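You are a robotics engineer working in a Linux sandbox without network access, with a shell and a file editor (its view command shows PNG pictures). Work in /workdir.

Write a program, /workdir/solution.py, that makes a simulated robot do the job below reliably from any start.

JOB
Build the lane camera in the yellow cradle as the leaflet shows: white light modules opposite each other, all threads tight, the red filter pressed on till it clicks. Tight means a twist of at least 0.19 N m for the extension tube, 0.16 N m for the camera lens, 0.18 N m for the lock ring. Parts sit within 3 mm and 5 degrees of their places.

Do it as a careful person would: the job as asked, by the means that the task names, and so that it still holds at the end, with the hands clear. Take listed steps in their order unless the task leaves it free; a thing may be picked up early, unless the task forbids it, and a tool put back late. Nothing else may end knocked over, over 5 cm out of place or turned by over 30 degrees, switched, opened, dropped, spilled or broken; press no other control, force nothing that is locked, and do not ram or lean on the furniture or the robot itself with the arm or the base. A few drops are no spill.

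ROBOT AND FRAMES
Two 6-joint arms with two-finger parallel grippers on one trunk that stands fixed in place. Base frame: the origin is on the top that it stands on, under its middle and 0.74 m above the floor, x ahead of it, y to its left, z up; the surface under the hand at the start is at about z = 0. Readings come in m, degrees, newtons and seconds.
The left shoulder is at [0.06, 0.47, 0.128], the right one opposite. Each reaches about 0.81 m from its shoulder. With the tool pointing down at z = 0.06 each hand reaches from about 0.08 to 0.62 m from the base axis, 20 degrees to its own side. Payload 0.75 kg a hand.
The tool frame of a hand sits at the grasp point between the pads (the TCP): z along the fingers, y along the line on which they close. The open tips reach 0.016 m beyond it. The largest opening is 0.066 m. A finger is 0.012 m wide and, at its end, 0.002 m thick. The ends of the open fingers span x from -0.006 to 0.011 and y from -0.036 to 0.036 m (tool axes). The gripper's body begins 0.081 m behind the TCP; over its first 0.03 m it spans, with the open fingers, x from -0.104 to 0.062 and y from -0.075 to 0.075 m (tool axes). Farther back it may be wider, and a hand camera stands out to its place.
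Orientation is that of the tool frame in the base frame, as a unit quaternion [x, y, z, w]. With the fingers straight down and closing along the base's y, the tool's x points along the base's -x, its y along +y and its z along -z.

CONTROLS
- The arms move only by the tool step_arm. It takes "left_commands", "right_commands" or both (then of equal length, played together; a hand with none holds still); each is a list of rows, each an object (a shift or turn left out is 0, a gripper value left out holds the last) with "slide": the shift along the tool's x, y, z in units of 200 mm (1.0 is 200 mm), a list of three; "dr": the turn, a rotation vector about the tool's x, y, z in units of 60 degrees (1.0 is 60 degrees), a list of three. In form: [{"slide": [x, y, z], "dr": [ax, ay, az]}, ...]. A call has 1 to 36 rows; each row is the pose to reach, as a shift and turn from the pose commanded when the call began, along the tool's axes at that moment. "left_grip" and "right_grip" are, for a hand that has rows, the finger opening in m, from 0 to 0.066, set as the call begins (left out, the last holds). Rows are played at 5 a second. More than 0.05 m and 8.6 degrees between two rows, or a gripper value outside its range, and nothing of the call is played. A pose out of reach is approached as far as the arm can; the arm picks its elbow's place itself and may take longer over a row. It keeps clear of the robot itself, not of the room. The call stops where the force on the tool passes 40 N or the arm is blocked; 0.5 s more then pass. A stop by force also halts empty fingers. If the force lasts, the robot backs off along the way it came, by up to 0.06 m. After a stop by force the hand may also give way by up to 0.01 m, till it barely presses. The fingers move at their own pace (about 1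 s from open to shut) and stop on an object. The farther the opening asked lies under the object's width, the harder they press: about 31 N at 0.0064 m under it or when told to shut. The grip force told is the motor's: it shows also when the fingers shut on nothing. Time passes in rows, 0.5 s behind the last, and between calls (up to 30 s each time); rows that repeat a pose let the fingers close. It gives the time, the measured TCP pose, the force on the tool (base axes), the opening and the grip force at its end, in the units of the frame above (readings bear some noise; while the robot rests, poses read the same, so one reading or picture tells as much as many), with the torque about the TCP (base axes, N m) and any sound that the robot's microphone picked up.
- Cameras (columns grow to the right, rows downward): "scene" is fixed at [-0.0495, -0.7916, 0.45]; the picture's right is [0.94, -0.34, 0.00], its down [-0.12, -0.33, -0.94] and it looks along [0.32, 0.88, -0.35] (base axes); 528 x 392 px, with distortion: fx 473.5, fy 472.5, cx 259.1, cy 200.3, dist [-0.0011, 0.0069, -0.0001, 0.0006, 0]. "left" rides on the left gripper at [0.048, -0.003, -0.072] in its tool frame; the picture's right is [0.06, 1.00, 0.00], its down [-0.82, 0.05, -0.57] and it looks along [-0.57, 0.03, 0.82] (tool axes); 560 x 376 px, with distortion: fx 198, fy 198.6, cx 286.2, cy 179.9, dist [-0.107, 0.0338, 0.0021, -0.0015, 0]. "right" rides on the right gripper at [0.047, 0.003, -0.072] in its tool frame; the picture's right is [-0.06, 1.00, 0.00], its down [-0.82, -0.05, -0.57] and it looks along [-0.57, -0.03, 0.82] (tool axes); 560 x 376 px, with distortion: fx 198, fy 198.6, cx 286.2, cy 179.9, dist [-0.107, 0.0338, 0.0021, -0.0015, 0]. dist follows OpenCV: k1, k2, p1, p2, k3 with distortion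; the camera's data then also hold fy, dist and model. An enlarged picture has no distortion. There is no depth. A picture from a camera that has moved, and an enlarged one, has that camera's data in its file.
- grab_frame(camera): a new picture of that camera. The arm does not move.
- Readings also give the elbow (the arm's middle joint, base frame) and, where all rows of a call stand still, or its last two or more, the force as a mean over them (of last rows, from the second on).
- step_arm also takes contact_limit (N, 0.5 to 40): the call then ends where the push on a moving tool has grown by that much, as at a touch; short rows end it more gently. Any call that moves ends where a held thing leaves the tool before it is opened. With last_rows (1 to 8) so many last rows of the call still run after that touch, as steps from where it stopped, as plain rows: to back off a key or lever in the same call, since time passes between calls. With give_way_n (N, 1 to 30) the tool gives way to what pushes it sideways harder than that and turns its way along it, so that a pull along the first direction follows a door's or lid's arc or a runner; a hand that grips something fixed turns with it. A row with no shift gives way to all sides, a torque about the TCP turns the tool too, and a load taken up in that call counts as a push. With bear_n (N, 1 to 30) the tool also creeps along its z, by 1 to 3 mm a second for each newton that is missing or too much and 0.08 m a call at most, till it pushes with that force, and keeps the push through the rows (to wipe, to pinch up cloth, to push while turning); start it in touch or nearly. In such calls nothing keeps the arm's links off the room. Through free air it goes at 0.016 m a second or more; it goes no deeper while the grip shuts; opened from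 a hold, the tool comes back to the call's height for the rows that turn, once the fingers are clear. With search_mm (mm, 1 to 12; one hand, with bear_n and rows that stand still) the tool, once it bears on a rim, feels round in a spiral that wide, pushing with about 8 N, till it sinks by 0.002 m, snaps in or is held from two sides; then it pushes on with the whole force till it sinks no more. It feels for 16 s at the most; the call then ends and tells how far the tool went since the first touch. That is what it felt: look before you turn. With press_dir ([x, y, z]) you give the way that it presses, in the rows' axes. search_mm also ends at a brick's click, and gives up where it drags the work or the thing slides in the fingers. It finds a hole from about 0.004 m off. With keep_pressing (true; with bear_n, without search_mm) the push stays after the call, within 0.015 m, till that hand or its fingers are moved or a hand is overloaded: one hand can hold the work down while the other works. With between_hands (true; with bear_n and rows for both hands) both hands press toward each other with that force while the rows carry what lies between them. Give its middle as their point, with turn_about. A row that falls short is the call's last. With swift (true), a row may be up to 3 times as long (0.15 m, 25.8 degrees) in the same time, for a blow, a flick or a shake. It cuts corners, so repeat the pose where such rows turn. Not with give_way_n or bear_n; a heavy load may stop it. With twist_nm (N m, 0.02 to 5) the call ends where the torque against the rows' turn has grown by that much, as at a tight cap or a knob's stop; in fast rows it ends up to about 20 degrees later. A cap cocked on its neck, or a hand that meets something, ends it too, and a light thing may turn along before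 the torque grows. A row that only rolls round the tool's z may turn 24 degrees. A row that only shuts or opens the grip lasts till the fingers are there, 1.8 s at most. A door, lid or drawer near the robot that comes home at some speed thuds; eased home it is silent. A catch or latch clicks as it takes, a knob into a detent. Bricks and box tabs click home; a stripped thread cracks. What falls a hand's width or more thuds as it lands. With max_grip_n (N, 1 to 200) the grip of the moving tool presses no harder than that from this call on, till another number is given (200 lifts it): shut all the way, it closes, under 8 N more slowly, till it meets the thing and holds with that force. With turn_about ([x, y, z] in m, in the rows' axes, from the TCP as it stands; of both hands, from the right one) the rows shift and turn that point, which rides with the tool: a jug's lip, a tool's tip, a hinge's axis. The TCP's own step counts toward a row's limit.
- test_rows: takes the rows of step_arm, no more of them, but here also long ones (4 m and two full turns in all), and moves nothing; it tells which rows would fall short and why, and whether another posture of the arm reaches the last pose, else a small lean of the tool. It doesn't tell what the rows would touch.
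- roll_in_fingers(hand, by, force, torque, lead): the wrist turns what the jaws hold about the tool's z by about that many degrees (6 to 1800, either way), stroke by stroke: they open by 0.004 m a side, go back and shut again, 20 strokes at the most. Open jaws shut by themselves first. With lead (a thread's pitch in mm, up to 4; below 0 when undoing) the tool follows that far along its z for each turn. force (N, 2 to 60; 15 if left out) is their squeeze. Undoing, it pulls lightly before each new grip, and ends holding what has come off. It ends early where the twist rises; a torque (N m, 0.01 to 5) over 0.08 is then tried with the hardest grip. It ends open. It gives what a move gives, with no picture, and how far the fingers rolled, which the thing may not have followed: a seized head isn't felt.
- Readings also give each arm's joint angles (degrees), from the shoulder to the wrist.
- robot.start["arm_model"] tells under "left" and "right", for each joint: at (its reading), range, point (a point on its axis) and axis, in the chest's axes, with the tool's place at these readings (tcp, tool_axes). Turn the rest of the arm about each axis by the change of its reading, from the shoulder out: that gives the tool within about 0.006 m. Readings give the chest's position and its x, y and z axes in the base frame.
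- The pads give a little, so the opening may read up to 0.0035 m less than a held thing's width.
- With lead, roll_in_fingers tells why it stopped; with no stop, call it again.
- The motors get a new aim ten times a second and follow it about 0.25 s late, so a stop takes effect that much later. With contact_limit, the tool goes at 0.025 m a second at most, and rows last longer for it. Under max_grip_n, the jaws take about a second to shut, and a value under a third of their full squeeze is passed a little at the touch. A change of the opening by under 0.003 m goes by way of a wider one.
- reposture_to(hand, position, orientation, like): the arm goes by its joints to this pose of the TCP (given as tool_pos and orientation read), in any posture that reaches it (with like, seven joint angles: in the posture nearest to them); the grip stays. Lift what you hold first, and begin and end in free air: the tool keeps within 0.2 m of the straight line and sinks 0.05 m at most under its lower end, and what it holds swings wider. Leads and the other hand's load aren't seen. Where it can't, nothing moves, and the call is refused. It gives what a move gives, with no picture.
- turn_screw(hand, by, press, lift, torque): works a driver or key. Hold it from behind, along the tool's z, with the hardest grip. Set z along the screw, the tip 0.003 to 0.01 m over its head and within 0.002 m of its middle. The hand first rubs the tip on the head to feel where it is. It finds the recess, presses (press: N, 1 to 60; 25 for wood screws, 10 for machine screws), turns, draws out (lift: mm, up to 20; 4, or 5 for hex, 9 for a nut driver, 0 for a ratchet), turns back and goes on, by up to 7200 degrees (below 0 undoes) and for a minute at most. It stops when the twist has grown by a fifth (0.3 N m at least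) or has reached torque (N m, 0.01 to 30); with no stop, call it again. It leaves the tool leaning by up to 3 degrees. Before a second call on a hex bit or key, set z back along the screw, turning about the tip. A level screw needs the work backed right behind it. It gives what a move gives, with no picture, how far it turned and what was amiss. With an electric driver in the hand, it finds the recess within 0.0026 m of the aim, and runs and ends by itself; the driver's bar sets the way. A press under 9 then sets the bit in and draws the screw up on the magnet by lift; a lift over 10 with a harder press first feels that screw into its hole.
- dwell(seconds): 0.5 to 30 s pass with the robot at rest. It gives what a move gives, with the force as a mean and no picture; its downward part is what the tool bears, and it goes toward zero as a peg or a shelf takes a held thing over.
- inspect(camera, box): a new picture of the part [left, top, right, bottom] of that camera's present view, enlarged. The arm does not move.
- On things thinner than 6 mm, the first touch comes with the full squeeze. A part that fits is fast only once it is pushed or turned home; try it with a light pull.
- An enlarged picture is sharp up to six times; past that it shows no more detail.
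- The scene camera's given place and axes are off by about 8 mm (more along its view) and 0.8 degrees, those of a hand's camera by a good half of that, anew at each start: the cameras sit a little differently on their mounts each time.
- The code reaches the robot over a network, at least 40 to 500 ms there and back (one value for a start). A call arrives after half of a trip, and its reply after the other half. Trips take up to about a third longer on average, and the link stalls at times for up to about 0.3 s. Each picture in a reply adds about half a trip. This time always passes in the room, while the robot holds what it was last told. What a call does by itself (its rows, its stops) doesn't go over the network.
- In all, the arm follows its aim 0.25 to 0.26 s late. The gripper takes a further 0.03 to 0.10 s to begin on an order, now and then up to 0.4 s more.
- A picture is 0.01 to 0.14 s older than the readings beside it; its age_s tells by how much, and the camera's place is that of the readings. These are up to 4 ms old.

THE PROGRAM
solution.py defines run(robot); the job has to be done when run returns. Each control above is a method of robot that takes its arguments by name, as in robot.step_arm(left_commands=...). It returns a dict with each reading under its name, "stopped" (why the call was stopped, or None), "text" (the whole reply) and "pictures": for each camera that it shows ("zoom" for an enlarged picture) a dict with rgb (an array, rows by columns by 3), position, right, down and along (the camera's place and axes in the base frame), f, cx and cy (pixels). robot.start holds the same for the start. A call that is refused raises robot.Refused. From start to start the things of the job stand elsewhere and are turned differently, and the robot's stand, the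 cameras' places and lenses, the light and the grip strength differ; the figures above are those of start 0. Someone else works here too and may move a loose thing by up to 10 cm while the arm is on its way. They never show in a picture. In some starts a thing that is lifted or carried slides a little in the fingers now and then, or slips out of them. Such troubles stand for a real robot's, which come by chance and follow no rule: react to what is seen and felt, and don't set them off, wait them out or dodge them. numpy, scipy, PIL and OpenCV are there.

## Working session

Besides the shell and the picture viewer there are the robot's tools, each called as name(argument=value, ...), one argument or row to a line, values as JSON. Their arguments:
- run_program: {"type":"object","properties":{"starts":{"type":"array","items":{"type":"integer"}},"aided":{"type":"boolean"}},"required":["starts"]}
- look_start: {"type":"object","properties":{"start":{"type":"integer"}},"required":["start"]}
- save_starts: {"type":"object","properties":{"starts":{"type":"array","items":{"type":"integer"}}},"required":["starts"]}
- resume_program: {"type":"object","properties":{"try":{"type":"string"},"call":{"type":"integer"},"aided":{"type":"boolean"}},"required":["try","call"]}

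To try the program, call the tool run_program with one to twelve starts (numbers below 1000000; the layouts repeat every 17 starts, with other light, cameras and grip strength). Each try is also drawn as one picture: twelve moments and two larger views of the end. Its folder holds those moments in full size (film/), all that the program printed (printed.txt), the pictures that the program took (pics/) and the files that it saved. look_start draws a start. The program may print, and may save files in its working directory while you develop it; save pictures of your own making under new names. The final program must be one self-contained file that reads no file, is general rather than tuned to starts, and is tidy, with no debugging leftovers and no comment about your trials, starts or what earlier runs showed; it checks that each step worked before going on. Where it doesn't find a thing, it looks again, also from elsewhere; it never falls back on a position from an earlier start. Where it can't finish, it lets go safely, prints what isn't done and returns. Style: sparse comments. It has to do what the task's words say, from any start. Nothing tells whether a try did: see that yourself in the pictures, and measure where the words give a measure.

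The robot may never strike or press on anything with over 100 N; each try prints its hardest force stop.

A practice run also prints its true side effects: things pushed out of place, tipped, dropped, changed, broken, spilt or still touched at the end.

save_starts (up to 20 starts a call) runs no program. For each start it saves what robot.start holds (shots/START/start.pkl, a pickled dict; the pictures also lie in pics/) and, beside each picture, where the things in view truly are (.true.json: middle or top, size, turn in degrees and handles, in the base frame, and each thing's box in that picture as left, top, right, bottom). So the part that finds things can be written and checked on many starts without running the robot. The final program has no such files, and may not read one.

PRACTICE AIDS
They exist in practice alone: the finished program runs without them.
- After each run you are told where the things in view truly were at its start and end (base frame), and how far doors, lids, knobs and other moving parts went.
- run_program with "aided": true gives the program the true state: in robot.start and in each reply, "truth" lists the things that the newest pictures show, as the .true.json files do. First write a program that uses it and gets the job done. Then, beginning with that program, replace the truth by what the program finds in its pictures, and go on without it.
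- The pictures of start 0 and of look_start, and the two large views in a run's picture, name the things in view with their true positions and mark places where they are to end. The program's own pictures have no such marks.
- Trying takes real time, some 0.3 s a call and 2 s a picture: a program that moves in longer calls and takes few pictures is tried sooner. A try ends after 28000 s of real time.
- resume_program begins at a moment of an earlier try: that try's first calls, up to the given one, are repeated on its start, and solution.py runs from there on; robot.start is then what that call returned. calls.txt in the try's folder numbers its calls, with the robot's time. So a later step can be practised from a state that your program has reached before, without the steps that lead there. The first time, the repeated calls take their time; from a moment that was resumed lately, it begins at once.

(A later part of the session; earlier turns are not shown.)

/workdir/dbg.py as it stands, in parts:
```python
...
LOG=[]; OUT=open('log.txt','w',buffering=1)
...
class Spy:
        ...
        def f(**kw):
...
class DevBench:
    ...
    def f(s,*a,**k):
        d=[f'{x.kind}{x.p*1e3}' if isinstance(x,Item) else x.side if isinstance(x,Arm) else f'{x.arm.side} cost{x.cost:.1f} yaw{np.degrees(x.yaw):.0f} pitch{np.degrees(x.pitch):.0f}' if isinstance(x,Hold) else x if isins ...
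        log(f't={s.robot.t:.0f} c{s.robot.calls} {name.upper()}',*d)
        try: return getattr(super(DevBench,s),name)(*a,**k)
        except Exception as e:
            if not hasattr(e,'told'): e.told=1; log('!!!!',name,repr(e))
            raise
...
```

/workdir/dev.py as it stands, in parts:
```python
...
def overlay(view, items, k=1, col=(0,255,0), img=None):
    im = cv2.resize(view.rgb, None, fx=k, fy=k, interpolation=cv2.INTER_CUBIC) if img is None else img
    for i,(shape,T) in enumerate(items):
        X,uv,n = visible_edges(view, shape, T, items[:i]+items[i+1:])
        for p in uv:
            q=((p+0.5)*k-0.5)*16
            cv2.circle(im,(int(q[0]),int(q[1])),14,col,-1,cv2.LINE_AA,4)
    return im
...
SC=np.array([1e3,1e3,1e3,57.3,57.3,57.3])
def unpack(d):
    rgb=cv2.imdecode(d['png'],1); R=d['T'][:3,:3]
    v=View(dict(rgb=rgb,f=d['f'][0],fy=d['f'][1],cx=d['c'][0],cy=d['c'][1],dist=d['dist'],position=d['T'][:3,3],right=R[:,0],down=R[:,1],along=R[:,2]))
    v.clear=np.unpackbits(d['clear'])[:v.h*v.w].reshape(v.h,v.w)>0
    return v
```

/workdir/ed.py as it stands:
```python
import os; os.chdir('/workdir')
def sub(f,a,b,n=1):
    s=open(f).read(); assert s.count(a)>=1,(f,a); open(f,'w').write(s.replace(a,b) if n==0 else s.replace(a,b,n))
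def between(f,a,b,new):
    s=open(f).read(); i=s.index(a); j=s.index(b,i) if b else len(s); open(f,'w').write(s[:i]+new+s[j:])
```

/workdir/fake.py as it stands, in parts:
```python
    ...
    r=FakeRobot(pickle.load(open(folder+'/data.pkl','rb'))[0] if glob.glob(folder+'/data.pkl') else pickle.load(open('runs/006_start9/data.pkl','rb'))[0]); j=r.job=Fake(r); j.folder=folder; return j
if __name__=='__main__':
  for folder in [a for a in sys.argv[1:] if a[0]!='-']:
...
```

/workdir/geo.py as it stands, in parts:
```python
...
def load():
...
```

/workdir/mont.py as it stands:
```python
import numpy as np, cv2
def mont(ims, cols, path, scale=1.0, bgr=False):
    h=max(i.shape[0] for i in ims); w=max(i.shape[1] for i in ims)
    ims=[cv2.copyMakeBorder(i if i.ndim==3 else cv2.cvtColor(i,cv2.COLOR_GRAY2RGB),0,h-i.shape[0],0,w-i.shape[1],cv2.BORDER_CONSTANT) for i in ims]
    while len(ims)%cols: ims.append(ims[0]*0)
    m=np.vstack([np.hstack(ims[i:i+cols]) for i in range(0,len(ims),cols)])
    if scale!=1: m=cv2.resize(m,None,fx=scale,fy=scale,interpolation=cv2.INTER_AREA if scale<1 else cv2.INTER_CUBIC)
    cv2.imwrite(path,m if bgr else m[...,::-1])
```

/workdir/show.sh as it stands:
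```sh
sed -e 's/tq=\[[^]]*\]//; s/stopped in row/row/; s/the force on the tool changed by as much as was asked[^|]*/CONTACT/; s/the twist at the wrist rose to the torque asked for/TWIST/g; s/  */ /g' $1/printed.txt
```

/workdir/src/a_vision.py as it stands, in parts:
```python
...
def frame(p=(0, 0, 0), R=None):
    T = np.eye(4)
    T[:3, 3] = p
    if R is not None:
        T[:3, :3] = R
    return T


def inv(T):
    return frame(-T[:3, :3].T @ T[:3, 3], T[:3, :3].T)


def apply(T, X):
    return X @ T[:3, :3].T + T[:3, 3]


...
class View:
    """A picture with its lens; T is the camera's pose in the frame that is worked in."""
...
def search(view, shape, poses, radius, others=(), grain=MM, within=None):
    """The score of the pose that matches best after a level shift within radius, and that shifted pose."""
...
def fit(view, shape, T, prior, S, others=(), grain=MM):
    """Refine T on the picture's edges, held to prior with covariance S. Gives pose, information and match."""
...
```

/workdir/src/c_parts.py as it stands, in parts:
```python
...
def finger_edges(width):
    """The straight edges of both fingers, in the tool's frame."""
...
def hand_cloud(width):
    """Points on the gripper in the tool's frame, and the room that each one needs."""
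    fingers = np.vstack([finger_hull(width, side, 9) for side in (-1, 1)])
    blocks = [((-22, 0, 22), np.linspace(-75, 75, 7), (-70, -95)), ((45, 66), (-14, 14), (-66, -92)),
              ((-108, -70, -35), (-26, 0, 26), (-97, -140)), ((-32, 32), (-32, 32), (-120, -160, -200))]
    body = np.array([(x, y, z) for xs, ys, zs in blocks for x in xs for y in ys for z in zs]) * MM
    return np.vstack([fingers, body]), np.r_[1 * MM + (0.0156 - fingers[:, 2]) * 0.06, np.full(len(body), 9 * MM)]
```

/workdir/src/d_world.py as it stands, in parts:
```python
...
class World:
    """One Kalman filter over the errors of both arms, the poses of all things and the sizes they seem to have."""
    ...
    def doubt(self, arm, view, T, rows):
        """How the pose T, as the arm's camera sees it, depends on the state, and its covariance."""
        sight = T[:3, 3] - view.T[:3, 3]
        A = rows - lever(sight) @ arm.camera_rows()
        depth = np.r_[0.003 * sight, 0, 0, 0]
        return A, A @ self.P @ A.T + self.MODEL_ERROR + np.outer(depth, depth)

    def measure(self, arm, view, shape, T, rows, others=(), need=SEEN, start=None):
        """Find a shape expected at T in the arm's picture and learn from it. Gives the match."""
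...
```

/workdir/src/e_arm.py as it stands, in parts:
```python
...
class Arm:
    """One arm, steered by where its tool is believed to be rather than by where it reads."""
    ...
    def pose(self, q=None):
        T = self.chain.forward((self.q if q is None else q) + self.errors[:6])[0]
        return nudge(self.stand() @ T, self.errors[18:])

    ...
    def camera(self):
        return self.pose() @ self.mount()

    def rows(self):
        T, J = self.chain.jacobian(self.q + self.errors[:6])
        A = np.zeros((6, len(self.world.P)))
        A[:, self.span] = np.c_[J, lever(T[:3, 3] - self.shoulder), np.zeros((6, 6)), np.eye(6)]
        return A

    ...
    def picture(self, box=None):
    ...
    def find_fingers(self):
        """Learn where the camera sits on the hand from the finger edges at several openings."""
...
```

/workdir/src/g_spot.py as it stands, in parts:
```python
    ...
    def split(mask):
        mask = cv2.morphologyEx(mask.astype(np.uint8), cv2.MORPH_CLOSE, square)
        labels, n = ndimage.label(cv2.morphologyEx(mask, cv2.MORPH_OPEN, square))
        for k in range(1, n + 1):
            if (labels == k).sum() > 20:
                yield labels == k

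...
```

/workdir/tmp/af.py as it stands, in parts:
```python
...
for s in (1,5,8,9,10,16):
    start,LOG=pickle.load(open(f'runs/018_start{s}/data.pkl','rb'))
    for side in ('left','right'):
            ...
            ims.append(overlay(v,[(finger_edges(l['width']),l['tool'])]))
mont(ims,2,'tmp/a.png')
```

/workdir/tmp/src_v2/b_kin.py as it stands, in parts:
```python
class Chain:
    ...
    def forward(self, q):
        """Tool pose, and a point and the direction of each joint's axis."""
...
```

```bash
cd /workdir && cat > tmp/af2.py <<'E'
exec(open('dev.py').read())
def cases(pattern):
    for d in sorted(glob.glob(pattern)):
        try: start,LOG=pickle.load(open(d+'/data.pkl','rb'))
        except Exception: continue
        js=[(f,json.load(open(f))) for f in sorted(glob.glob(d+'/pics/*_zoom.json'))]
        for i in range(len(js)-2):
            n=[int(js[i+k][0].split('/')[-1][:3]) for k in range(3)]
            if n[1]-n[0]==2 and n[2]-n[1]==2 and len({(js[i+k][1]['f'],js[i+k][1]['cx']) for k in range(3)})==1 and np.linalg.norm(np.subtract(js[i][1]['position'],js[i+2][1]['position']))<.006:
                side='left' if js[i][1]['position'][1]>0 else 'right'
                yield d,side,start,[dict(j,rgb=cv2.imread(f[:-5]+'.png')[...,::-1].copy()) for f,j in js[i:i+3]]
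def replay(start,side,pics):
    w=World(); a=Arm(type('R',(),{'start':start})(),side,w); out=[]
    for width,p in zip((.03,.055,.012),pics):
        v=View(p); v.T=a.camera(); m=w.measure(a,v,finger_edges(width),a.pose(),a.rows()); out.append((m,a.errors[12:18]*SC,v))
    return a,out
if __name__=='__main__':
    ims=[]
    for d,side,start,pics in cases('runs/01[5-9]*'):
        a,out=replay(start,side,pics); print(d,side,*[f'{m:.2f} {e[:3]}' for m,e,_ in out])
        if d.endswith('018_start1') and side=='right':
            for (m,e,v),width in zip(out,(.03,.055,.012)): ims.append(overlay(v,[(finger_edges(width),a.pose())]))
    mont(ims,2,'tmp/a.png')
E
python3 tmp/af2.py
```

```text
runs/016_start14 right 1.00 [-2.46 -1.86 -1.56] 1.00 [-2.39 -1.75 -1.48] 0.96 [-2.29 -1.73 -1.69]
runs/016_start16 right 1.00 [-2.53 -0.49 -2.5 ] 1.00 [-2.62 -0.71 -2.5 ] 0.99 [-2.73 -0.84 -2.36]
runs/016_start2 left 0.96 [ 1.79 -0.09 -0.32] 0.98 [ 1.73  0.   -0.26] 0.92 [ 1.56 -0.01 -0.05]
runs/016_start2 right 0.94 [-3.93 -2.68  1.07] 1.00 [-4.3  -2.56  0.92] 0.99 [-4.27 -2.49  0.77]
runs/016_start3 right 1.00 [-3.17 -4.48 -0.94] 0.99 [-3.27 -4.56 -0.98] 0.93 [-3.41 -4.48 -0.78]
runs/016_start4 right 0.99 [-1.85  5.6   3.6 ] 0.98 [-1.93  5.58  3.64] 0.96 [-2.13  5.52  3.78]
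runs/016_start6 right 0.99 [ 0.23  0.48 -1.69] 0.98 [ 0.36  0.52 -1.6 ] 0.99 [ 0.3   0.51 -1.45]
runs/017_start8 right 1.00 [-5.36  3.09  2.04] 0.98 [-5.51  3.15  1.96] 0.92 [-5.69  3.09  2.15]
runs/018_start1 left 0.99 [ 0.99 -3.95  0.88] 1.00 [ 0.92 -4.11  0.9 ] 0.84 [ 0.79 -3.96  1.04]
runs/018_start1 right 0.78 [-2.4   1.28  0.66] 0.79 [-2.35  1.45 -0.01] 0.82 [-2.55  2.49 -0.18]
runs/018_start10 left 0.99 [ 5.84 -0.6  -1.02] 1.00 [ 5.79 -0.59 -1.08] 0.99 [ 5.7  -0.58 -1.  ]
runs/018_start10 right 0.97 [ 5.75 -2.13 -1.11] 0.98 [ 5.57 -2.03 -1.21] 0.95 [ 5.41 -1.96 -1.04]
runs/018_start16 right 0.98 [-2.52 -0.51 -2.48] 1.00 [-2.61 -0.73 -2.49] 0.99 [-2.72 -0.84 -2.35]
runs/018_start5 right 0.99 [-3.73 -2.55  5.8 ] 1.00 [-3.68 -2.55  5.92] 0.99 [-3.56 -2.56  5.78]
runs/018_start8 right 1.00 [-5.37  3.1   2.04] 0.98 [-5.5   3.16  1.98] 0.92 [-5.69  3.06  2.18]
runs/018_start9 left 0.96 [-4.26 -1.16 10.28] 0.97 [-4.33 -1.21 10.24] 0.95 [-4.63 -1.17 10.38]
runs/018_start9 right 0.99 [-5.09 -4.63  3.67] 1.00 [-5.26 -4.63  3.62] 0.93 [-5.06 -4.65  3.43]
```

View /workdir/tmp/a.png

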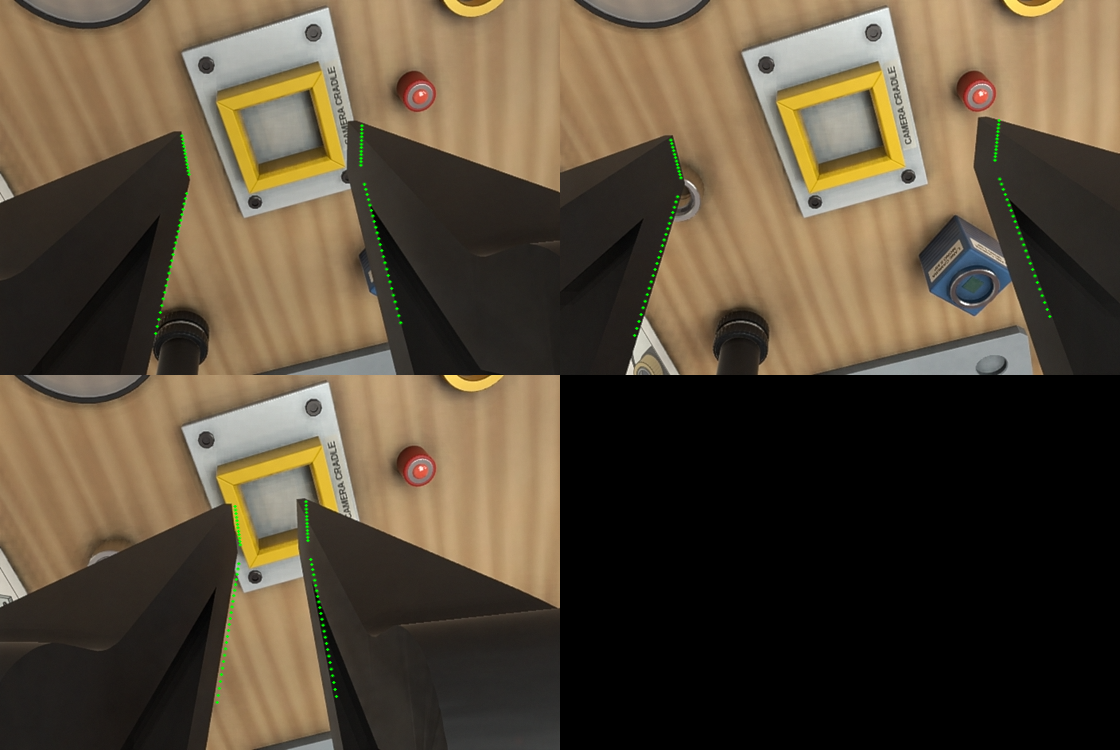

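```bash
cd /workdir && python3 - <<'E'
exec(open('ed.py').read())
f='src/e_arm.py'
between(f,"    def find_fingers(",None if 'def opening' not in open(f).read() else "\n\ndef opening",'''    def find_fingers(self):
        """Learn where the camera sits on the hand from the finger edges at several openings."""
        shots = []
        for width in (0.055, 0.03, 0.012):
            self.grip(width, 2)
            shots.append((self.picture([180, 95, 392, 237]), finger_edges(self.width)))
        T, eye = self.pose(), self.camera()
        for view, _ in shots:
            view.T = eye
        S = self.world.doubt(self, shots[0][0], T, self.rows())[1]
        starts = [frame(k * (T - eye)[:3, 3]) @ T for k in np.arange(-0.24, 0.25, 0.03)]
        fits = [fit(*shots[0], search(*shots[0], [start], 0.016)[1], T, S)[0] for start in starts]
        seen = inv(eye) @ max(fits, key=lambda found: sum(search(*shot, [found], 0)[0] for shot in shots))
        met = []
        for view, edges in shots:
            view.T = self.camera()
            met.append(self.world.measure(self, view, edges, self.pose(), self.rows(), start=view.T @ seen))
        return min(met)
''')
E
cat > tmp/af3.py <<'E'
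exec(open('tmp/af2.py').read().split("if __name__")[0])
import time
for d,side,start,pics in cases('runs/01[3-9]*'):
    w=World(); a=Arm(type('R',(),{'start':start})(),side,w); P=dict(zip((.03,.055,.012),pics))
    def grip(width,n): a.width=width
    a.grip=grip; a.picture=lambda box: View(P[a.width]); t=time.time()
    m=a.find_fingers(); print(d,side,round(m,2),a.errors[12:18]*SC,round(time.time()-t,1))
E
python3 tmp/af3.py; tail -5 src/e_arm.py
```

```text
runs/013_start5 left 0.93 [ 7.    4.42 -4.19  0.31 -0.   -0.34] 0.7
runs/013_start7 left 0.97 [-1.    1.85  1.19 -0.08  0.08  0.23] 0.7
runs/013_start8 left 0.91 [ 3.7  -1.19  2.43 -0.11  0.11  0.01] 0.7
runs/016_start14 right 0.96 [-2.29 -1.73 -1.69  0.17 -0.07  0.11] 0.7
runs/016_start16 right 0.99 [-2.73 -0.84 -2.36 -0.31  0.09 -0.27] 0.7
runs/016_start2 left 0.92 [ 1.57  0.03 -0.03 -0.17  0.06  0.14] 0.7
runs/016_start2 right 0.93 [-4.28 -2.49  0.76  0.26  0.36 -0.14] 0.7
runs/016_start3 right 0.93 [-3.42 -4.46 -0.77  0.26  0.03 -0.26] 0.7
runs/016_start4 right 0.96 [-2.15  5.5   3.78 -0.31  0.19  0.13] 0.7
runs/016_start6 right 0.98 [ 0.31  0.51 -1.44 -0.12 -0.18  0.01] 0.7
runs/017_start8 right 0.92 [-5.7   3.06  2.15 -0.45  0.1   0.26] 0.8
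runs/018_start1 left 0.84 [ 0.79 -3.95  1.04 -0.29  0.12  0.2 ] 0.7
runs/018_start1 right 0.96 [ 1.58  2.92 -7.07 -0.07  0.24 -0.03] 0.7
runs/018_start10 left 0.99 [ 5.71 -0.57 -1.   -0.12  0.22  0.16] 0.7
runs/018_start10 right 0.95 [ 5.44 -1.94 -1.02  0.03  0.3   0.23] 0.7
runs/018_start16 right 0.98 [-2.72 -0.84 -2.34 -0.31  0.08 -0.26] 0.7
runs/018_start5 right 0.99 [-3.57 -2.57  5.77  0.06 -0.05 -0.03] 0.7
runs/018_start8 right 0.92 [-5.7   3.04  2.18 -0.48  0.1   0.27] 0.8
runs/018_start9 left 0.95 [-4.67 -1.11 10.35 -0.08  0.18  0.08] 0.7
runs/018_start9 right 0.93 [-5.05 -4.67  3.43  0.33  0.27 -0.18] 0.7
        met = []
        for view, edges in shots:
            view.T = self.camera()
            met.append(self.world.measure(self, view, edges, self.pose(), self.rows(), start=view.T @ seen))
        return min(met)
```

```bash
cd /workdir && cat > tmp/a10.py <<'E'
exec(open('dev.py').read())
start,LOG=pickle.load(open('runs/018_start10/data.pkl','rb'))
w=World(); a=Arm(type('R',(),{'start':start})(),'left',w); print(a.shoulder)
for l in LOG:
    if l['what']=='look' and l['n'] in(68,69,72):
        T=a.chain.forward(l['q'])[0]; pts,needs=hand_cloud(l['width']); X=apply(T,pts); r=np.hypot(*(X-a.shoulder)[:,:2].T)
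        print(l['n'],np.degrees(l['q']),T[:3,3]*1e3); 
        for k in np.argsort(r)[:6]: print('   ',pts[k]*1e3,X[k]*1e3,r[k]*1e3)
        print(a.chain.forward(l['q'])[1]*1e3)
E
python3 tmp/a10.py | head -30; awk '/FIT_PART red/,0' runs/018_start9/log.txt | cut -c1-200 | grep -v "settle\|misfit" | grep -n "!!!!\|PICK\|INSERT\|SEEK\|ASIDE" | head -40
```

```text
[0.06 0.47 0.13]
68 [ 63.22 -38.5  145.32   1.66  73.86 -43.99] [120.1 338.3 113.5]
    [ 22. -75. -95.] [ 57.5  381.18 210.33] 88.85352775630301
    [ 22. -75. -70.] [ 56.74 381.11 185.35] 88.94632187538116
    [ 30.  -51.1 -45. ] [ 81.16 381.84 159.59] 90.66356039354655
    [ 66. -14. -66.] [127.66 405.72 179.12] 93.32419004621998
    [ 66. -14. -92.] [128.45 405.79 205.1 ] 93.85124988870007
    [ 27.24 -48.29 -37.42] [ 82.83 378.37 151.97] 94.43537500161702
[[ 60.   470.    80.  ]
 [ 60.   470.   128.  ]
 [ -3.13 595.1  399.91]
 [ 83.07 424.21 342.07]
 [126.26 338.73 313.13]
 [123.06 338.59 208.36]]
69 [ 63.29 -31.17 154.51   1.95  56.2  -43.06] [121.4 335.2  51.1]
    [ 22. -75. -95.] [ 56.88 378.13 146.64] 91.9268631987374
    [ 22. -75. -70.] [ 56.34 377.6  121.65] 92.47016429572031
    [ 66. -14. -66.] [126.64 403.93 115.58] 93.845808171607
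    [ 30.  -51.1 -45. ] [ 80.95 378.51  96.09] 93.85507537438379
    [ 66. -14. -92.] [127.21 404.47 141.56] 93.86555014445717
    [ 27.24 -48.29 -37.42] [ 82.77 374.95  88.55] 97.74004418513788
[[ 60.   470.    80.  ]
 [ 60.   470.   128.  ]
 [ 13.12 563.17 415.56]
 [ 88.18 413.92 305.7 ]
 [125.8  339.27 250.73]
 [123.53 337.22 145.96]]
72 [ 63.07 -31.06 154.35   2.13  56.45 -44.15] [121.4 335.2  51.5]
    [ 22. -75. -95.] [ 57.83 378.85 147.35] 91.18079867807111
    [ 22. -75. -70.] [ 57.18 378.37 122.36] 91.67447492356308
2:t=649 c400 PICK red[ 432.6 -368.2    0.1] right cost0.0 yaw15 pitch0
8:t=669 c413 INSERT right  5
23:t=700 c438 PICK red[ 507.1 -280.     0.1] right cost0.6 yaw90 pitch0
30:t=715 c449 INSERT right  3
40:t=735 c462 PICK red[ 289.1 -155.5    0.6] right cost0.7 yaw300 pitch0
46:t=748 c473 INSERT right  0
77:!!!! insert Retry('the red light module has shifted in the fingers')
78:t=809 c518 PUT_ASIDE right
81:!!!! set_down Retry('stopped in row 8 (right hand): the arm was blocked (hand on something outside); the commanded pose is now the measured one')
82:t=813 c519 PUT_ASIDE right
85:!!!! set_down Retry('stopped in row 7 (right hand): the arm was blocked; the commanded pose is now the measured one')
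86:t=816 c520 PUT_ASIDE right
94:t=829 c531 SEEK red[ 491.2 -360.4   -6.5]
106:t=850 c544 PICK red[325.8  80.1   0.5] left cost0.5 yaw300 pitch30
117:t=883 c564 PICK red[132.5 117.1   1.6] left cost0.0 yaw285 pitch0
123:t=896 c575 INSERT left  2
155:!!!! insert Retry('the red light module does not go in')
156:t=968 c633 PUT_ASIDE left
163:t=978 c641 PICK red[113.7 119.4   2.2] left cost0.0 yaw285 pitch0
169:t=989 c652 INSERT left  2
197:!!!! insert Retry('the red light module does not go in')
198:t=1058 c708 PUT_ASIDE left
205:t=1068 c716 PICK red[114.3 119.2   1.6] left cost0.0 yaw285 pitch0
211:t=1080 c728 INSERT left  2
239:!!!! insert Retry('the red light module does not go in')
240:t=1140 c777 PUT_ASIDE left
247:t=1150 c785 PICK red[114.7 119.3   2. ] left cost0.0 yaw285 pitch0
253:t=1161 c796 INSERT left  2
281:!!!! insert Retry('the red light module does not go in')
282:t=1233 c853 PUT_ASIDE left
289:t=1243 c861 PICK red[114.2 119.5   2. ] left cost0.0 yaw285 pitch0
295:t=1254 c872 INSERT left  2
323:!!!! insert Retry('the red light module does not go in')
325:t=1313 c920 PUT_ASIDE left
```

```bash
cd /workdir && awk '/FIT_PART red/,0' runs/018_start9/log.txt | cut -c1-215 | sed -n '40,160p' | sed 's/{.max_grip_n.: 200, //; s/stopped in row/row/; s/the force on the tool changed by as much//'
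```

```text
t=700 c438 FIT_PART red
t=700 c438 PICK red[ 507.1 -280.     0.1] right cost0.6 yaw90 pitch0
    travel lack 1
  look 134 r red 0.97 [-0.9 -0.3  0.   0.2 -0. ]  TRUE [0.508, -0.277] z0.0 yaw50 tilt0
    settle x1 [ 0.8 -1.8  1.2 -0.2  0.  -0.1]
  look 135 r red 0.97 [-0.  -0.2  0.   0.1  0. ]  TRUE [0.508, -0.277] z0.0 yaw50 tilt0
    settle x1 [ 0.3 -1.4 -0.5 -0.2  0.4 -0.2]
  look 136 r red 0.97 [-0.  -0.1 -0.   0.1  0.1]  TRUE [0.508, -0.277] z0.0 yaw50 tilt0
    settle x1 [ 0.7  0.1 -0.4  0.2  0.  -0.3]
    c447 t=714 'right_grip': 0.0} F=[-0.8, -0.4, 3.1] Tz=0.01 w=0.0185 g=32.9 j6=-67.7  
  look 137 r red 0.98 [-0.6 -0.1  0.1  0.1 -0.5]  TRUE [0.506, -0.278] z0.014 yaw50 tilt1
t=715 c449 INSERT right  3
  look 138 r cradle 0.92; housing 0.80; lens 0.88; red 0.87 
  look 139 r red 0.94 [-0.1  0.  -0.1  0.   0.2]; housing 0.86 [0.1 0.  0.  0.  0. ]; cradle 0.96; lens 0.84  TRUE [0.27, -0.02] z0.14 yaw-43 tilt1
    settle x1 [-0.6  0.7 -5.6 -1.   0.6  0.2]
  look 140 r red 0.96 [-0.   0.   0.1  0.   0. ]; housing 0.86 [ 0.  0.  0. -0.  0.]; cradle 0.96; lens 0.86  TRUE [0.273, -0.019] z0.129 yaw-43 tilt1
    settle x1 [ 0.  -0.4 -0.2 -0.1 -0.1  0.2]
  look 141 r red 0.96 [-0.   0.  -0.   0.  -0.1]; housing 0.84 [-0. -0.  0. -0.  0.]; cradle 0.95; lens 0.85  TRUE [0.272, -0.019] z0.118 yaw-43 tilt0
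    settle x1 [-0.4  0.   0.1  0.   0.2 -0.3]
    misfit [ 0.5 11.6  0.2]
    c458 t=731 {'contact_limit': 5} F=[-0.4, -2.6, 0.1] Tz=-0.03 w=0.0183 g=33.5 j6=66.3 row 10 (right hand): the force on the tool changed by as mu 
    misfit [0.2 1.4 0.1]
  look 142 r red 0.92 [-0.5  0.   0.   0.  -1.6]; housing 0.87 [-0.1 -0.  -0.  -0.  -0. ]; cradle 0.95; lens 0.84  TRUE [0.272, -0.019] z0.108 yaw-42 tilt1
    misfit [0.4 1.3 1.7]
t=733 c460 CONFIRM right red[274.8 -19.5 110.4] 3
    misfit [0.4 1.3 1.7]
  look 143 r red 0.95 [-0.   0.1 -0.1  0.2  0.6]; housing 0.83 [ 0.1 -0.   0.  -0.  -0. ]; cradle 0.96; lens 0.85; white 0.79; red 0.90  TRUE [0.272, -0.019] z0.108 yaw-42 tilt0
    misfit [0.3 1.2 1. ]
t=735 c462 FIT_PART red
t=735 c462 PICK red[ 289.1 -155.5    0.6] right cost0.7 yaw300 pitch0
  look 144 r red 0.97 [-0.4  0.8  0.   0.  -0.1]  TRUE [0.288, -0.155] z0.0 yaw-174 tilt0
    settle x1 [ 0.6 -0.5 -0.8 -0.4 -0.3 -0.3]
  look 145 r red 0.97 [ 0.  -0.1  0.  -0.  -0.1]  TRUE [0.288, -0.155] z0.0 yaw-174 tilt0
    settle x1 [-0.   0.2 -0.   0.3 -0.   0.2]
  look 146 r red 0.97 [-0.1 -0.1 -0.  -0.  -0.1]  TRUE [0.288, -0.155] z0.0 yaw-174 tilt0
    settle x1 [-0.5 -0.1  0.4 -0.   0.1 -0.3]
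    c471 t=747 'right_grip': 0.0} F=[-0.3, 0.5, 6.4] Tz=-0.02 w=0.0182 g=32.9 j6=112.8  
  look 147 r red 0.98 [ 0.1  0.  -0.1 -0.3 -0.2]  TRUE [0.288, -0.156] z0.016 yaw-174 tilt1
t=748 c473 INSERT right  0
  look 148 r housing 0.72; lens 0.67; white 0.86; white 0.94; red 0.86; red 0.92 
  look 149 r red 0.91 [-0.  -0.   0.1  0.   0.1]; housing 0.74 [-0.   0.1  0.  -0.  -0. ]; lens 0.80; white 0.86; white 0.94; red 0.85  TRUE [0.351, -0.023] z0.137 yaw-117 tilt1
    settle x1 [ 1.8 -0.7 -0.   0.  -0.2 -0.3]
  look 150 r red 0.87 [ 0.  -0.   0.1  0.1  0.5]; housing 0.79 [ 0. -0.  0. -0.  0.]; lens 0.88; white 0.86; white 0.94; red 0.86  TRUE [0.348, -0.021] z0.124 yaw-116 tilt0
    settle x2 [ 0.3 -0.7 -0.2 -0.1  0.1 -0. ]
  look 151 r red 0.88 [-0.  -0.1  0.   0.2  0.1]; housing 0.77 [ 0. -0.  0. -0.  0.]; lens 0.83; white 0.85; white 0.94; red 0.91  TRUE [0.349, -0.021] z0.119 yaw-117 tilt1
    settle x4 [ 0.3  0.2 -0.2 -0.1 -0.2 -0.2]
    misfit [ 0.4 11.9  0.2]
    c486 t=770 {'contact_limit': 5} F=[4.3, 5.6, 2.8] Tz=-0.02 w=0.0181 g=33.7 j6=58.7  
    misfit [0.4 0.6 0.4]
    c487 t=771 {'contact_limit': 7} F=[2.7, 4.8, 5.1] Tz=0.01 w=0.0181 g=32.7 j6=58.7  
    misfit [0.4 0.4 1. ]
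    c488 t=772 {'contact_limit': 7} F=[1.3, 1.8, 9.8] Tz=-0.01 w=0.0181 g=33.1 j6=58.8  
    misfit [1.1 0.3 1.7]
    c489 t=773 {'contact_limit': 7} F=[0.8, 0.9, 12.7] Tz=0.0 w=0.0182 g=33.2 j6=58.8  
    misfit [2.3 0.2 2.4]
    c490 t=775 {'contact_limit': 7} F=[3.2, 1.3, 15.0] Tz=0.02 w=0.0182 g=32.8 j6=58.8  
  look 152 r red 0.57 [-2.7 -0.  -1.1 -0.1  4. ]; housing 0.45 [ 0. -0.  0.  0.  0.]; lens 0.37  TRUE [0.354, -0.021] z0.106 yaw-117 tilt3
    misfit [7.3 0.7 3.9]
    misfit [7.3 0.7 3.9]
    LENIENT False
    misfit [7.3 0.7 3.9]
  look 153 r red 0.85 [ 2.8  0.   1.5  0.1 -2.1]; housing 0.86 [ 0.  0.  0. -0.  0.]; lens 0.87; white 0.89; white 0.93; red 0.86  TRUE [0.349, -0.021] z0.109 yaw-117 tilt3
    settle x2 [ 0.5 -0.4  4.3  0.5 -0.3 -0.1]
  look 154 r red 0.85 [ 0.  0.  0. -0.  0.]; housing 0.86 [-0.1 -0.   0.   0.   0. ]; lens 0.89; white 0.85; white 0.92; red 0.88  TRUE [0.348, -0.021] z0.115 yaw-117 tilt2
    settle x1 [-0.1  0.2 -0.1 -0.2  0.1  0.2]
    misfit [ 0.2 11.8  0.2]
    c498 t=785 {'contact_limit': 5} F=[3.2, 5.1, 1.4] Tz=-0.03 w=0.0184 g=33.0 j6=59.7  
    misfit [0.2 0.4 0.5]
    c499 t=786 {'contact_limit': 7} F=[2.7, 4.7, 5.2] Tz=-0.02 w=0.0184 g=32.9 j6=59.7  
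    misfit [ 0.4 -0.1  1. ]
    c500 t=788 {'contact_limit': 7} F=[2.6, 2.8, 8.4] Tz=-0.02 w=0.0184 g=33.2 j6=59.7  
    misfit [ 2.3 -0.7  1.6]
    c501 t=788 {'contact_limit': 7} F=[3.3, 2.9, 9.9] Tz=-0.01 w=0.0184 g=33.1 j6=59.7  
    misfit [ 3.9 -0.9  2.2]
    c502 t=790 {'contact_limit': 7} F=[3.2, 2.8, 13.7] Tz=0.01 w=0.0184 g=33.2 j6=59.7  
  look 155 r red 0.45 [ 0. -0. -0.  0.  0.]; housing 0.36 [ 0. -0.  0.  0.  0.]; lens 0.34; red 0.30  TRUE [0.353, -0.021] z0.107 yaw-117 tilt2
  look 156 r red 0.53 [ 1.   0.   1.3 -0.4 18.9]; housing 0.32 [ 0. -0.  0.  0.  0.]; lens 0.31  TRUE [0.354, -0.021] z0.107 yaw-117 tilt2
    misfit [ 4.1 -2.2 17.8]
    misfit [ 4.1 -2.2 17.8]
    LENIENT False
    misfit [ 4.1 -2.2 17.8]
  look 157 r red 0.49 [ 0.1  0.  -0.4 -0.3 -1.6]; housing 0.79 [0. 0. 0. 0. 0.]; lens 0.90; white 0.89; white 0.90; red 0.88  TRUE [0.349, -0.021] z0.116 yaw-117 tilt2
    settle x2 [-1.1 -0.2  0.2  0.1 -0.2  0.1]
  look 158 r red 0.50 [ 0.7  0.1 -0.7 -0.2  1.2]; housing 0.84 [-0.1 -0.   0.   0.   0. ]; lens 0.85; white 0.90; white 0.76; red 0.82  TRUE [0.349, -0.02] z0.117 yaw-116 tilt16
    settle x2 [-0.2  0.2 -0.6 -0.2 -0.2 -0.2]
    misfit [ 0.9 12.3  0.3]
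    c512 t=804 {'contact_limit': 5} F=[-0.6, -1.6, 0.8] Tz=0.09 w=0.0184 g=32.5 j6=69.2 row 10 (right hand): the force on the tool changed by as mu 
    misfit [2.5 2.4 0.1]
    c513 t=805 {'contact_limit': 7} F=[-1.1, -0.9, 6.8] Tz=0.01 w=0.0184 g=32.3 j6=69.4  
    misfit [1.3 2.7 0.1]
    c514 t=806 {'contact_limit': 7} F=[-2.2, -1.4, 0.7] Tz=0.0 w=0.0184 g=33.3 j6=69.5 row 3 (right hand): the force on the tool changed by as muc 
    misfit [1.8 2.3 0.3]
    c515 t=808 {'contact_limit': 7} F=[-1.7, -2.3, 1.0] Tz=-0.03 w=0.0184 g=33.5 j6=69.2 row 3 (right hand): the force on the tool changed by as muc 
    misfit [0.9 2.3 0.2]
    c516 t=809 {'contact_limit': 7} F=[0.0, -0.4, 5.5] Tz=0.02 w=0.0184 g=32.7 j6=69.3  
  look 159 r red 0.00 [ 0. -0. -0.  0. -0.]; housing 0.93 [ 0.1 -0.1  0.  -0.  -0. ]; lens 0.87; white 0.91; white 0.72; red 0.85  TRUE [0.348, -0.021] z0.108 yaw-116 tilt16
  look 160 r red 0.00 [ 0. -0. -0. -0. -0.]; housing 0.96 [-0. -0.  0. -0. -0.]; lens 0.87; white 0.91; white 0.75; red 0.81  TRUE [0.348, -0.021] z0.108 yaw-116 tilt16
!!!! insert Retry('the red light module has shifted in the fingers')
t=809 c518 PUT_ASIDE right
t=809 c518 SET_DOWN right   
    c519 t=813 {} F=[0.1, -0.6, -1.5] Tz=-0.09 w=0.0184 g=32.8 j6=53.5 row 8 (right hand): the arm was blocked (hand on something  
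!!!! set_down Retry('row 8 (right hand): the arm was blocked (hand on something outside); the commanded pose is now the measured one')
t=813 c519 PUT_ASIDE right
t=813 c519 SET_DOWN right   
    c520 t=816 {} F=[-1.6, 1.1, 1.9] Tz=-0.07 w=0.0184 g=32.9 j6=43.2 row 7 (right hand): the arm was blocked; the commanded pose 
!!!! set_down Retry('row 7 (right hand): the arm was blocked; the commanded pose is now the measured one')
t=816 c520 PUT_ASIDE right
t=816 c520 SET_DOWN right   
  look 161 r  
  look 162 r red 0.25 [0. 0. 0. 0. 0.]  TRUE [0.48, -0.359] z0.018 yaw-76 tilt89
  look 163 r red 0.40 [0. 0. 0. 0. 0.]  TRUE [0.48, -0.359] z0.018 yaw-76 tilt89
    settle x2 [-0.   0.1  0.2  0.1 -0.1  0.1]
    c527 t=826 {'contact_limit': 5} F=[0.6, 0.5, 2.1] Tz=0.04 w=0.0184 g=32.9 j6=0.9 row 9 (right hand): the force on the tool changed by as muc 
  look 164 r red 0.19 [0. 0. 0. 0. 0.]  TRUE [0.484, -0.36] z-0.004 yaw-75 tilt90
  look 165 r red 0.30 [0. 0. 0. 0. 0.]  TRUE [0.484, -0.36] z-0.004 yaw-75 tilt90
t=829 c531 SEEK red[ 491.2 -360.4   -6.5]
  look 166 r  
   id 167 at [ 481.9 -361. ] 38: red 0.53 up=0.0
  look 168 r housing 0.62; lens 0.68; white 0.47; red 0.38 
   id 169 at [ 295.7 -464.8] 184: tube 0.13 up=1.0
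   id 170 at [ 337.  -352.8] 96: tube 0.37 up=1.0
```

```bash
cd /workdir && awk '/c575 INSERT/,/c633 PUT/' runs/018_start9/log.txt | cut -c1-200 | sed 's/{.max_grip_n.: 200, //; s/stopped in row/row/; s/the force on the tool changed by as much//' | head -34; for s in 9 8 5; do grep -A3 "CONFIRM" runs/018_start$s/log.txt | awk '/CONFIRM/{k=$5} /misfit/{m=$0} /^--/{print substr(k,1,5), m}' | sed 's/ *misfit//' | tr '\n' ';'; echo; done
```

```text
t=896 c575 INSERT left  2
  look 186 l cradle 0.85; housing 0.57; lens 0.77; red 0.76 
  look 187 l red 0.91 [-0.1 -0.   0.1  0.1 -0.2]; housing 0.65 [-0.1  0.2  0.   0.   0. ]; cradle 0.94; lens 0.84  TRUE [0.294, 0.013] z0.142 yaw171 tilt1
    settle x1 [-0.   0.9 -3.5  0.4 -0.1  0.2]
  look 188 l red 0.91 [-0.  -0.   0.2  0.   0.1]; housing 0.70 [-0.1 -0.   0.  -0.  -0. ]; cradle 0.89; lens 0.83  TRUE [0.292, 0.012] z0.127 yaw171 tilt1
    settle x2 [-0.6 -0.3 -6.9  0.7  0.1 -0.3]
  look 189 l red 0.88 [-0.1 -0.  -0.1  0.3 -0.1]; housing 0.70 [ 0.1  0.   0.  -0.  -0. ]; cradle 0.89; lens 0.83  TRUE [0.292, 0.014] z0.126 yaw172 tilt3
    settle x5 [-1.4 -1.7  7.5 -0.8 -0.3 -0.3]
    misfit [2.4 4.3 0.9]
    c589 t=915 {'contact_limit': 5} F=[-1.1, 2.1, 0.6] Tz=-0.02 w=0.0185 g=33.1 j6=-0.8 row 7 (left hand):  
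    misfit [2.2 4.4 0.2]
    c590 t=917 {'contact_limit': 7} F=[-1.1, 2.8, -0.4] Tz=-0.01 w=0.0185 g=32.8 j6=-0.8 row 4 (left hand):  
    misfit [2.  5.8 0.1]
    c591 t=918 {'contact_limit': 7} F=[-0.1, 2.9, 0.2] Tz=0.0 w=0.0185 g=33.8 j6=-0.8 row 4 (left hand):  
    misfit [2.3 4.5 0.1]
    c592 t=920 {'contact_limit': 7} F=[-1.8, 2.8, 0.2] Tz=0.0 w=0.0185 g=32.8 j6=-0.8 row 4 (left hand):  
    misfit [2.3 5.1 0.1]
    c593 t=921 {'contact_limit': 7} F=[-1.3, 2.9, 0.4] Tz=0.02 w=0.0185 g=32.3 j6=-0.8 row 4 (left hand):  
  look 190 l red 0.91 [-1.3 -0.  -4.7 -0.1 -5.2]; housing 0.86 [ 0.1 -0.1  0.  -0.  -0. ]; cradle 0.83; lens 0.85  TRUE [0.292, 0.017] z0.117 yaw175 tilt4
    misfit [1.9 9.9 5.5]
    misfit [1.9 9.9 5.5]
    LENIENT False
    misfit [1.9 9.9 5.5]
  look 191 l red 0.95 [ 0.9  0.1 -0.4 -0.3  1.7]; housing 0.80 [ 0.1 -0.1  0.  -0.   0. ]; cradle 0.87; lens 0.82  TRUE [0.293, 0.016] z0.126 yaw175 tilt4
    settle x2 [-0.3  0.7  2.2  0.1 -0.1 -0. ]
  look 192 l red 0.92 [ 0.   0.  -0.2 -0.  -0.2]; housing 0.68 [ 0.  0. -0. -0. -0.]; cradle 0.93; lens 0.86  TRUE [0.292, 0.013] z0.118 yaw175 tilt0
    settle x1 [ 0.  -0.1  1.5 -0.3 -0.1  0.1]
    misfit [ 0.2 10.2  0.4]
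    c601 t=931 {'contact_limit': 5} F=[0.0, 0.1, 2.1] Tz=0.01 w=0.0185 g=33.0 j6=-1.3 row 7 (left hand):  
    misfit [ 0.4 10.6  0.3]
  look 193 l red 0.92 [-0.5 -0.   0.  -0.  -1.2]; housing 0.81 [ 0. -0. -0. -0.  0.]; cradle 0.92; lens 0.85  TRUE [0.292, 0.013] z0.118 yaw174 tilt0
    misfit [ 0.8 10.4  1.7]
    misfit [ 0.8 10.4  1.7]
    LENIENT False
body[ [0.3 1.  0.9];tube[ [ 0.4 -0.2  1. ];lens[ [0.3 0.7 0.2];housi [0.4 0.3 0.4];white [0.6 0.8 0.5];white [ 2.7 -1.1  3.3];red[3 [0.2 0.5 0.2];
body[ [0.1 1.  0.7];tube[ [ 0.2 -0.3  0.8];lens[ [0.4 0.9 0.2];housi [0.7 0.9 0.6];white [0.  1.4 0.4];white [0.9 0.8 1.4];red[3 [ 1.4 -0.   1.7];red[2 [ 0.2 -0.2  0.4];red[3 [0.6 0.9 1.6];red[2 [0.7 0.7 1.3];cover [ 0.5 -0.4  0.2];ring[ [0.7 0.  0.1];
body[ [0.6 1.1 0.1];tube[ [ 0.2 -0.7  0.8];lens[ [0.5 0.7 0.3];housi [0.6 0.  0.7];white [0.3 0.4 0.5];white [ 1.8 -0.   2.2];red[2 [0.4 1.6 0.7];red[2 [0.6 1.6 1.5];red[2 [ 3.7 -2.4 17.7];red[2 [1.  0.2 1.5];cover [ 0.7 -0.5  0.1];ring[ [0.5 0.2 0.5];
```

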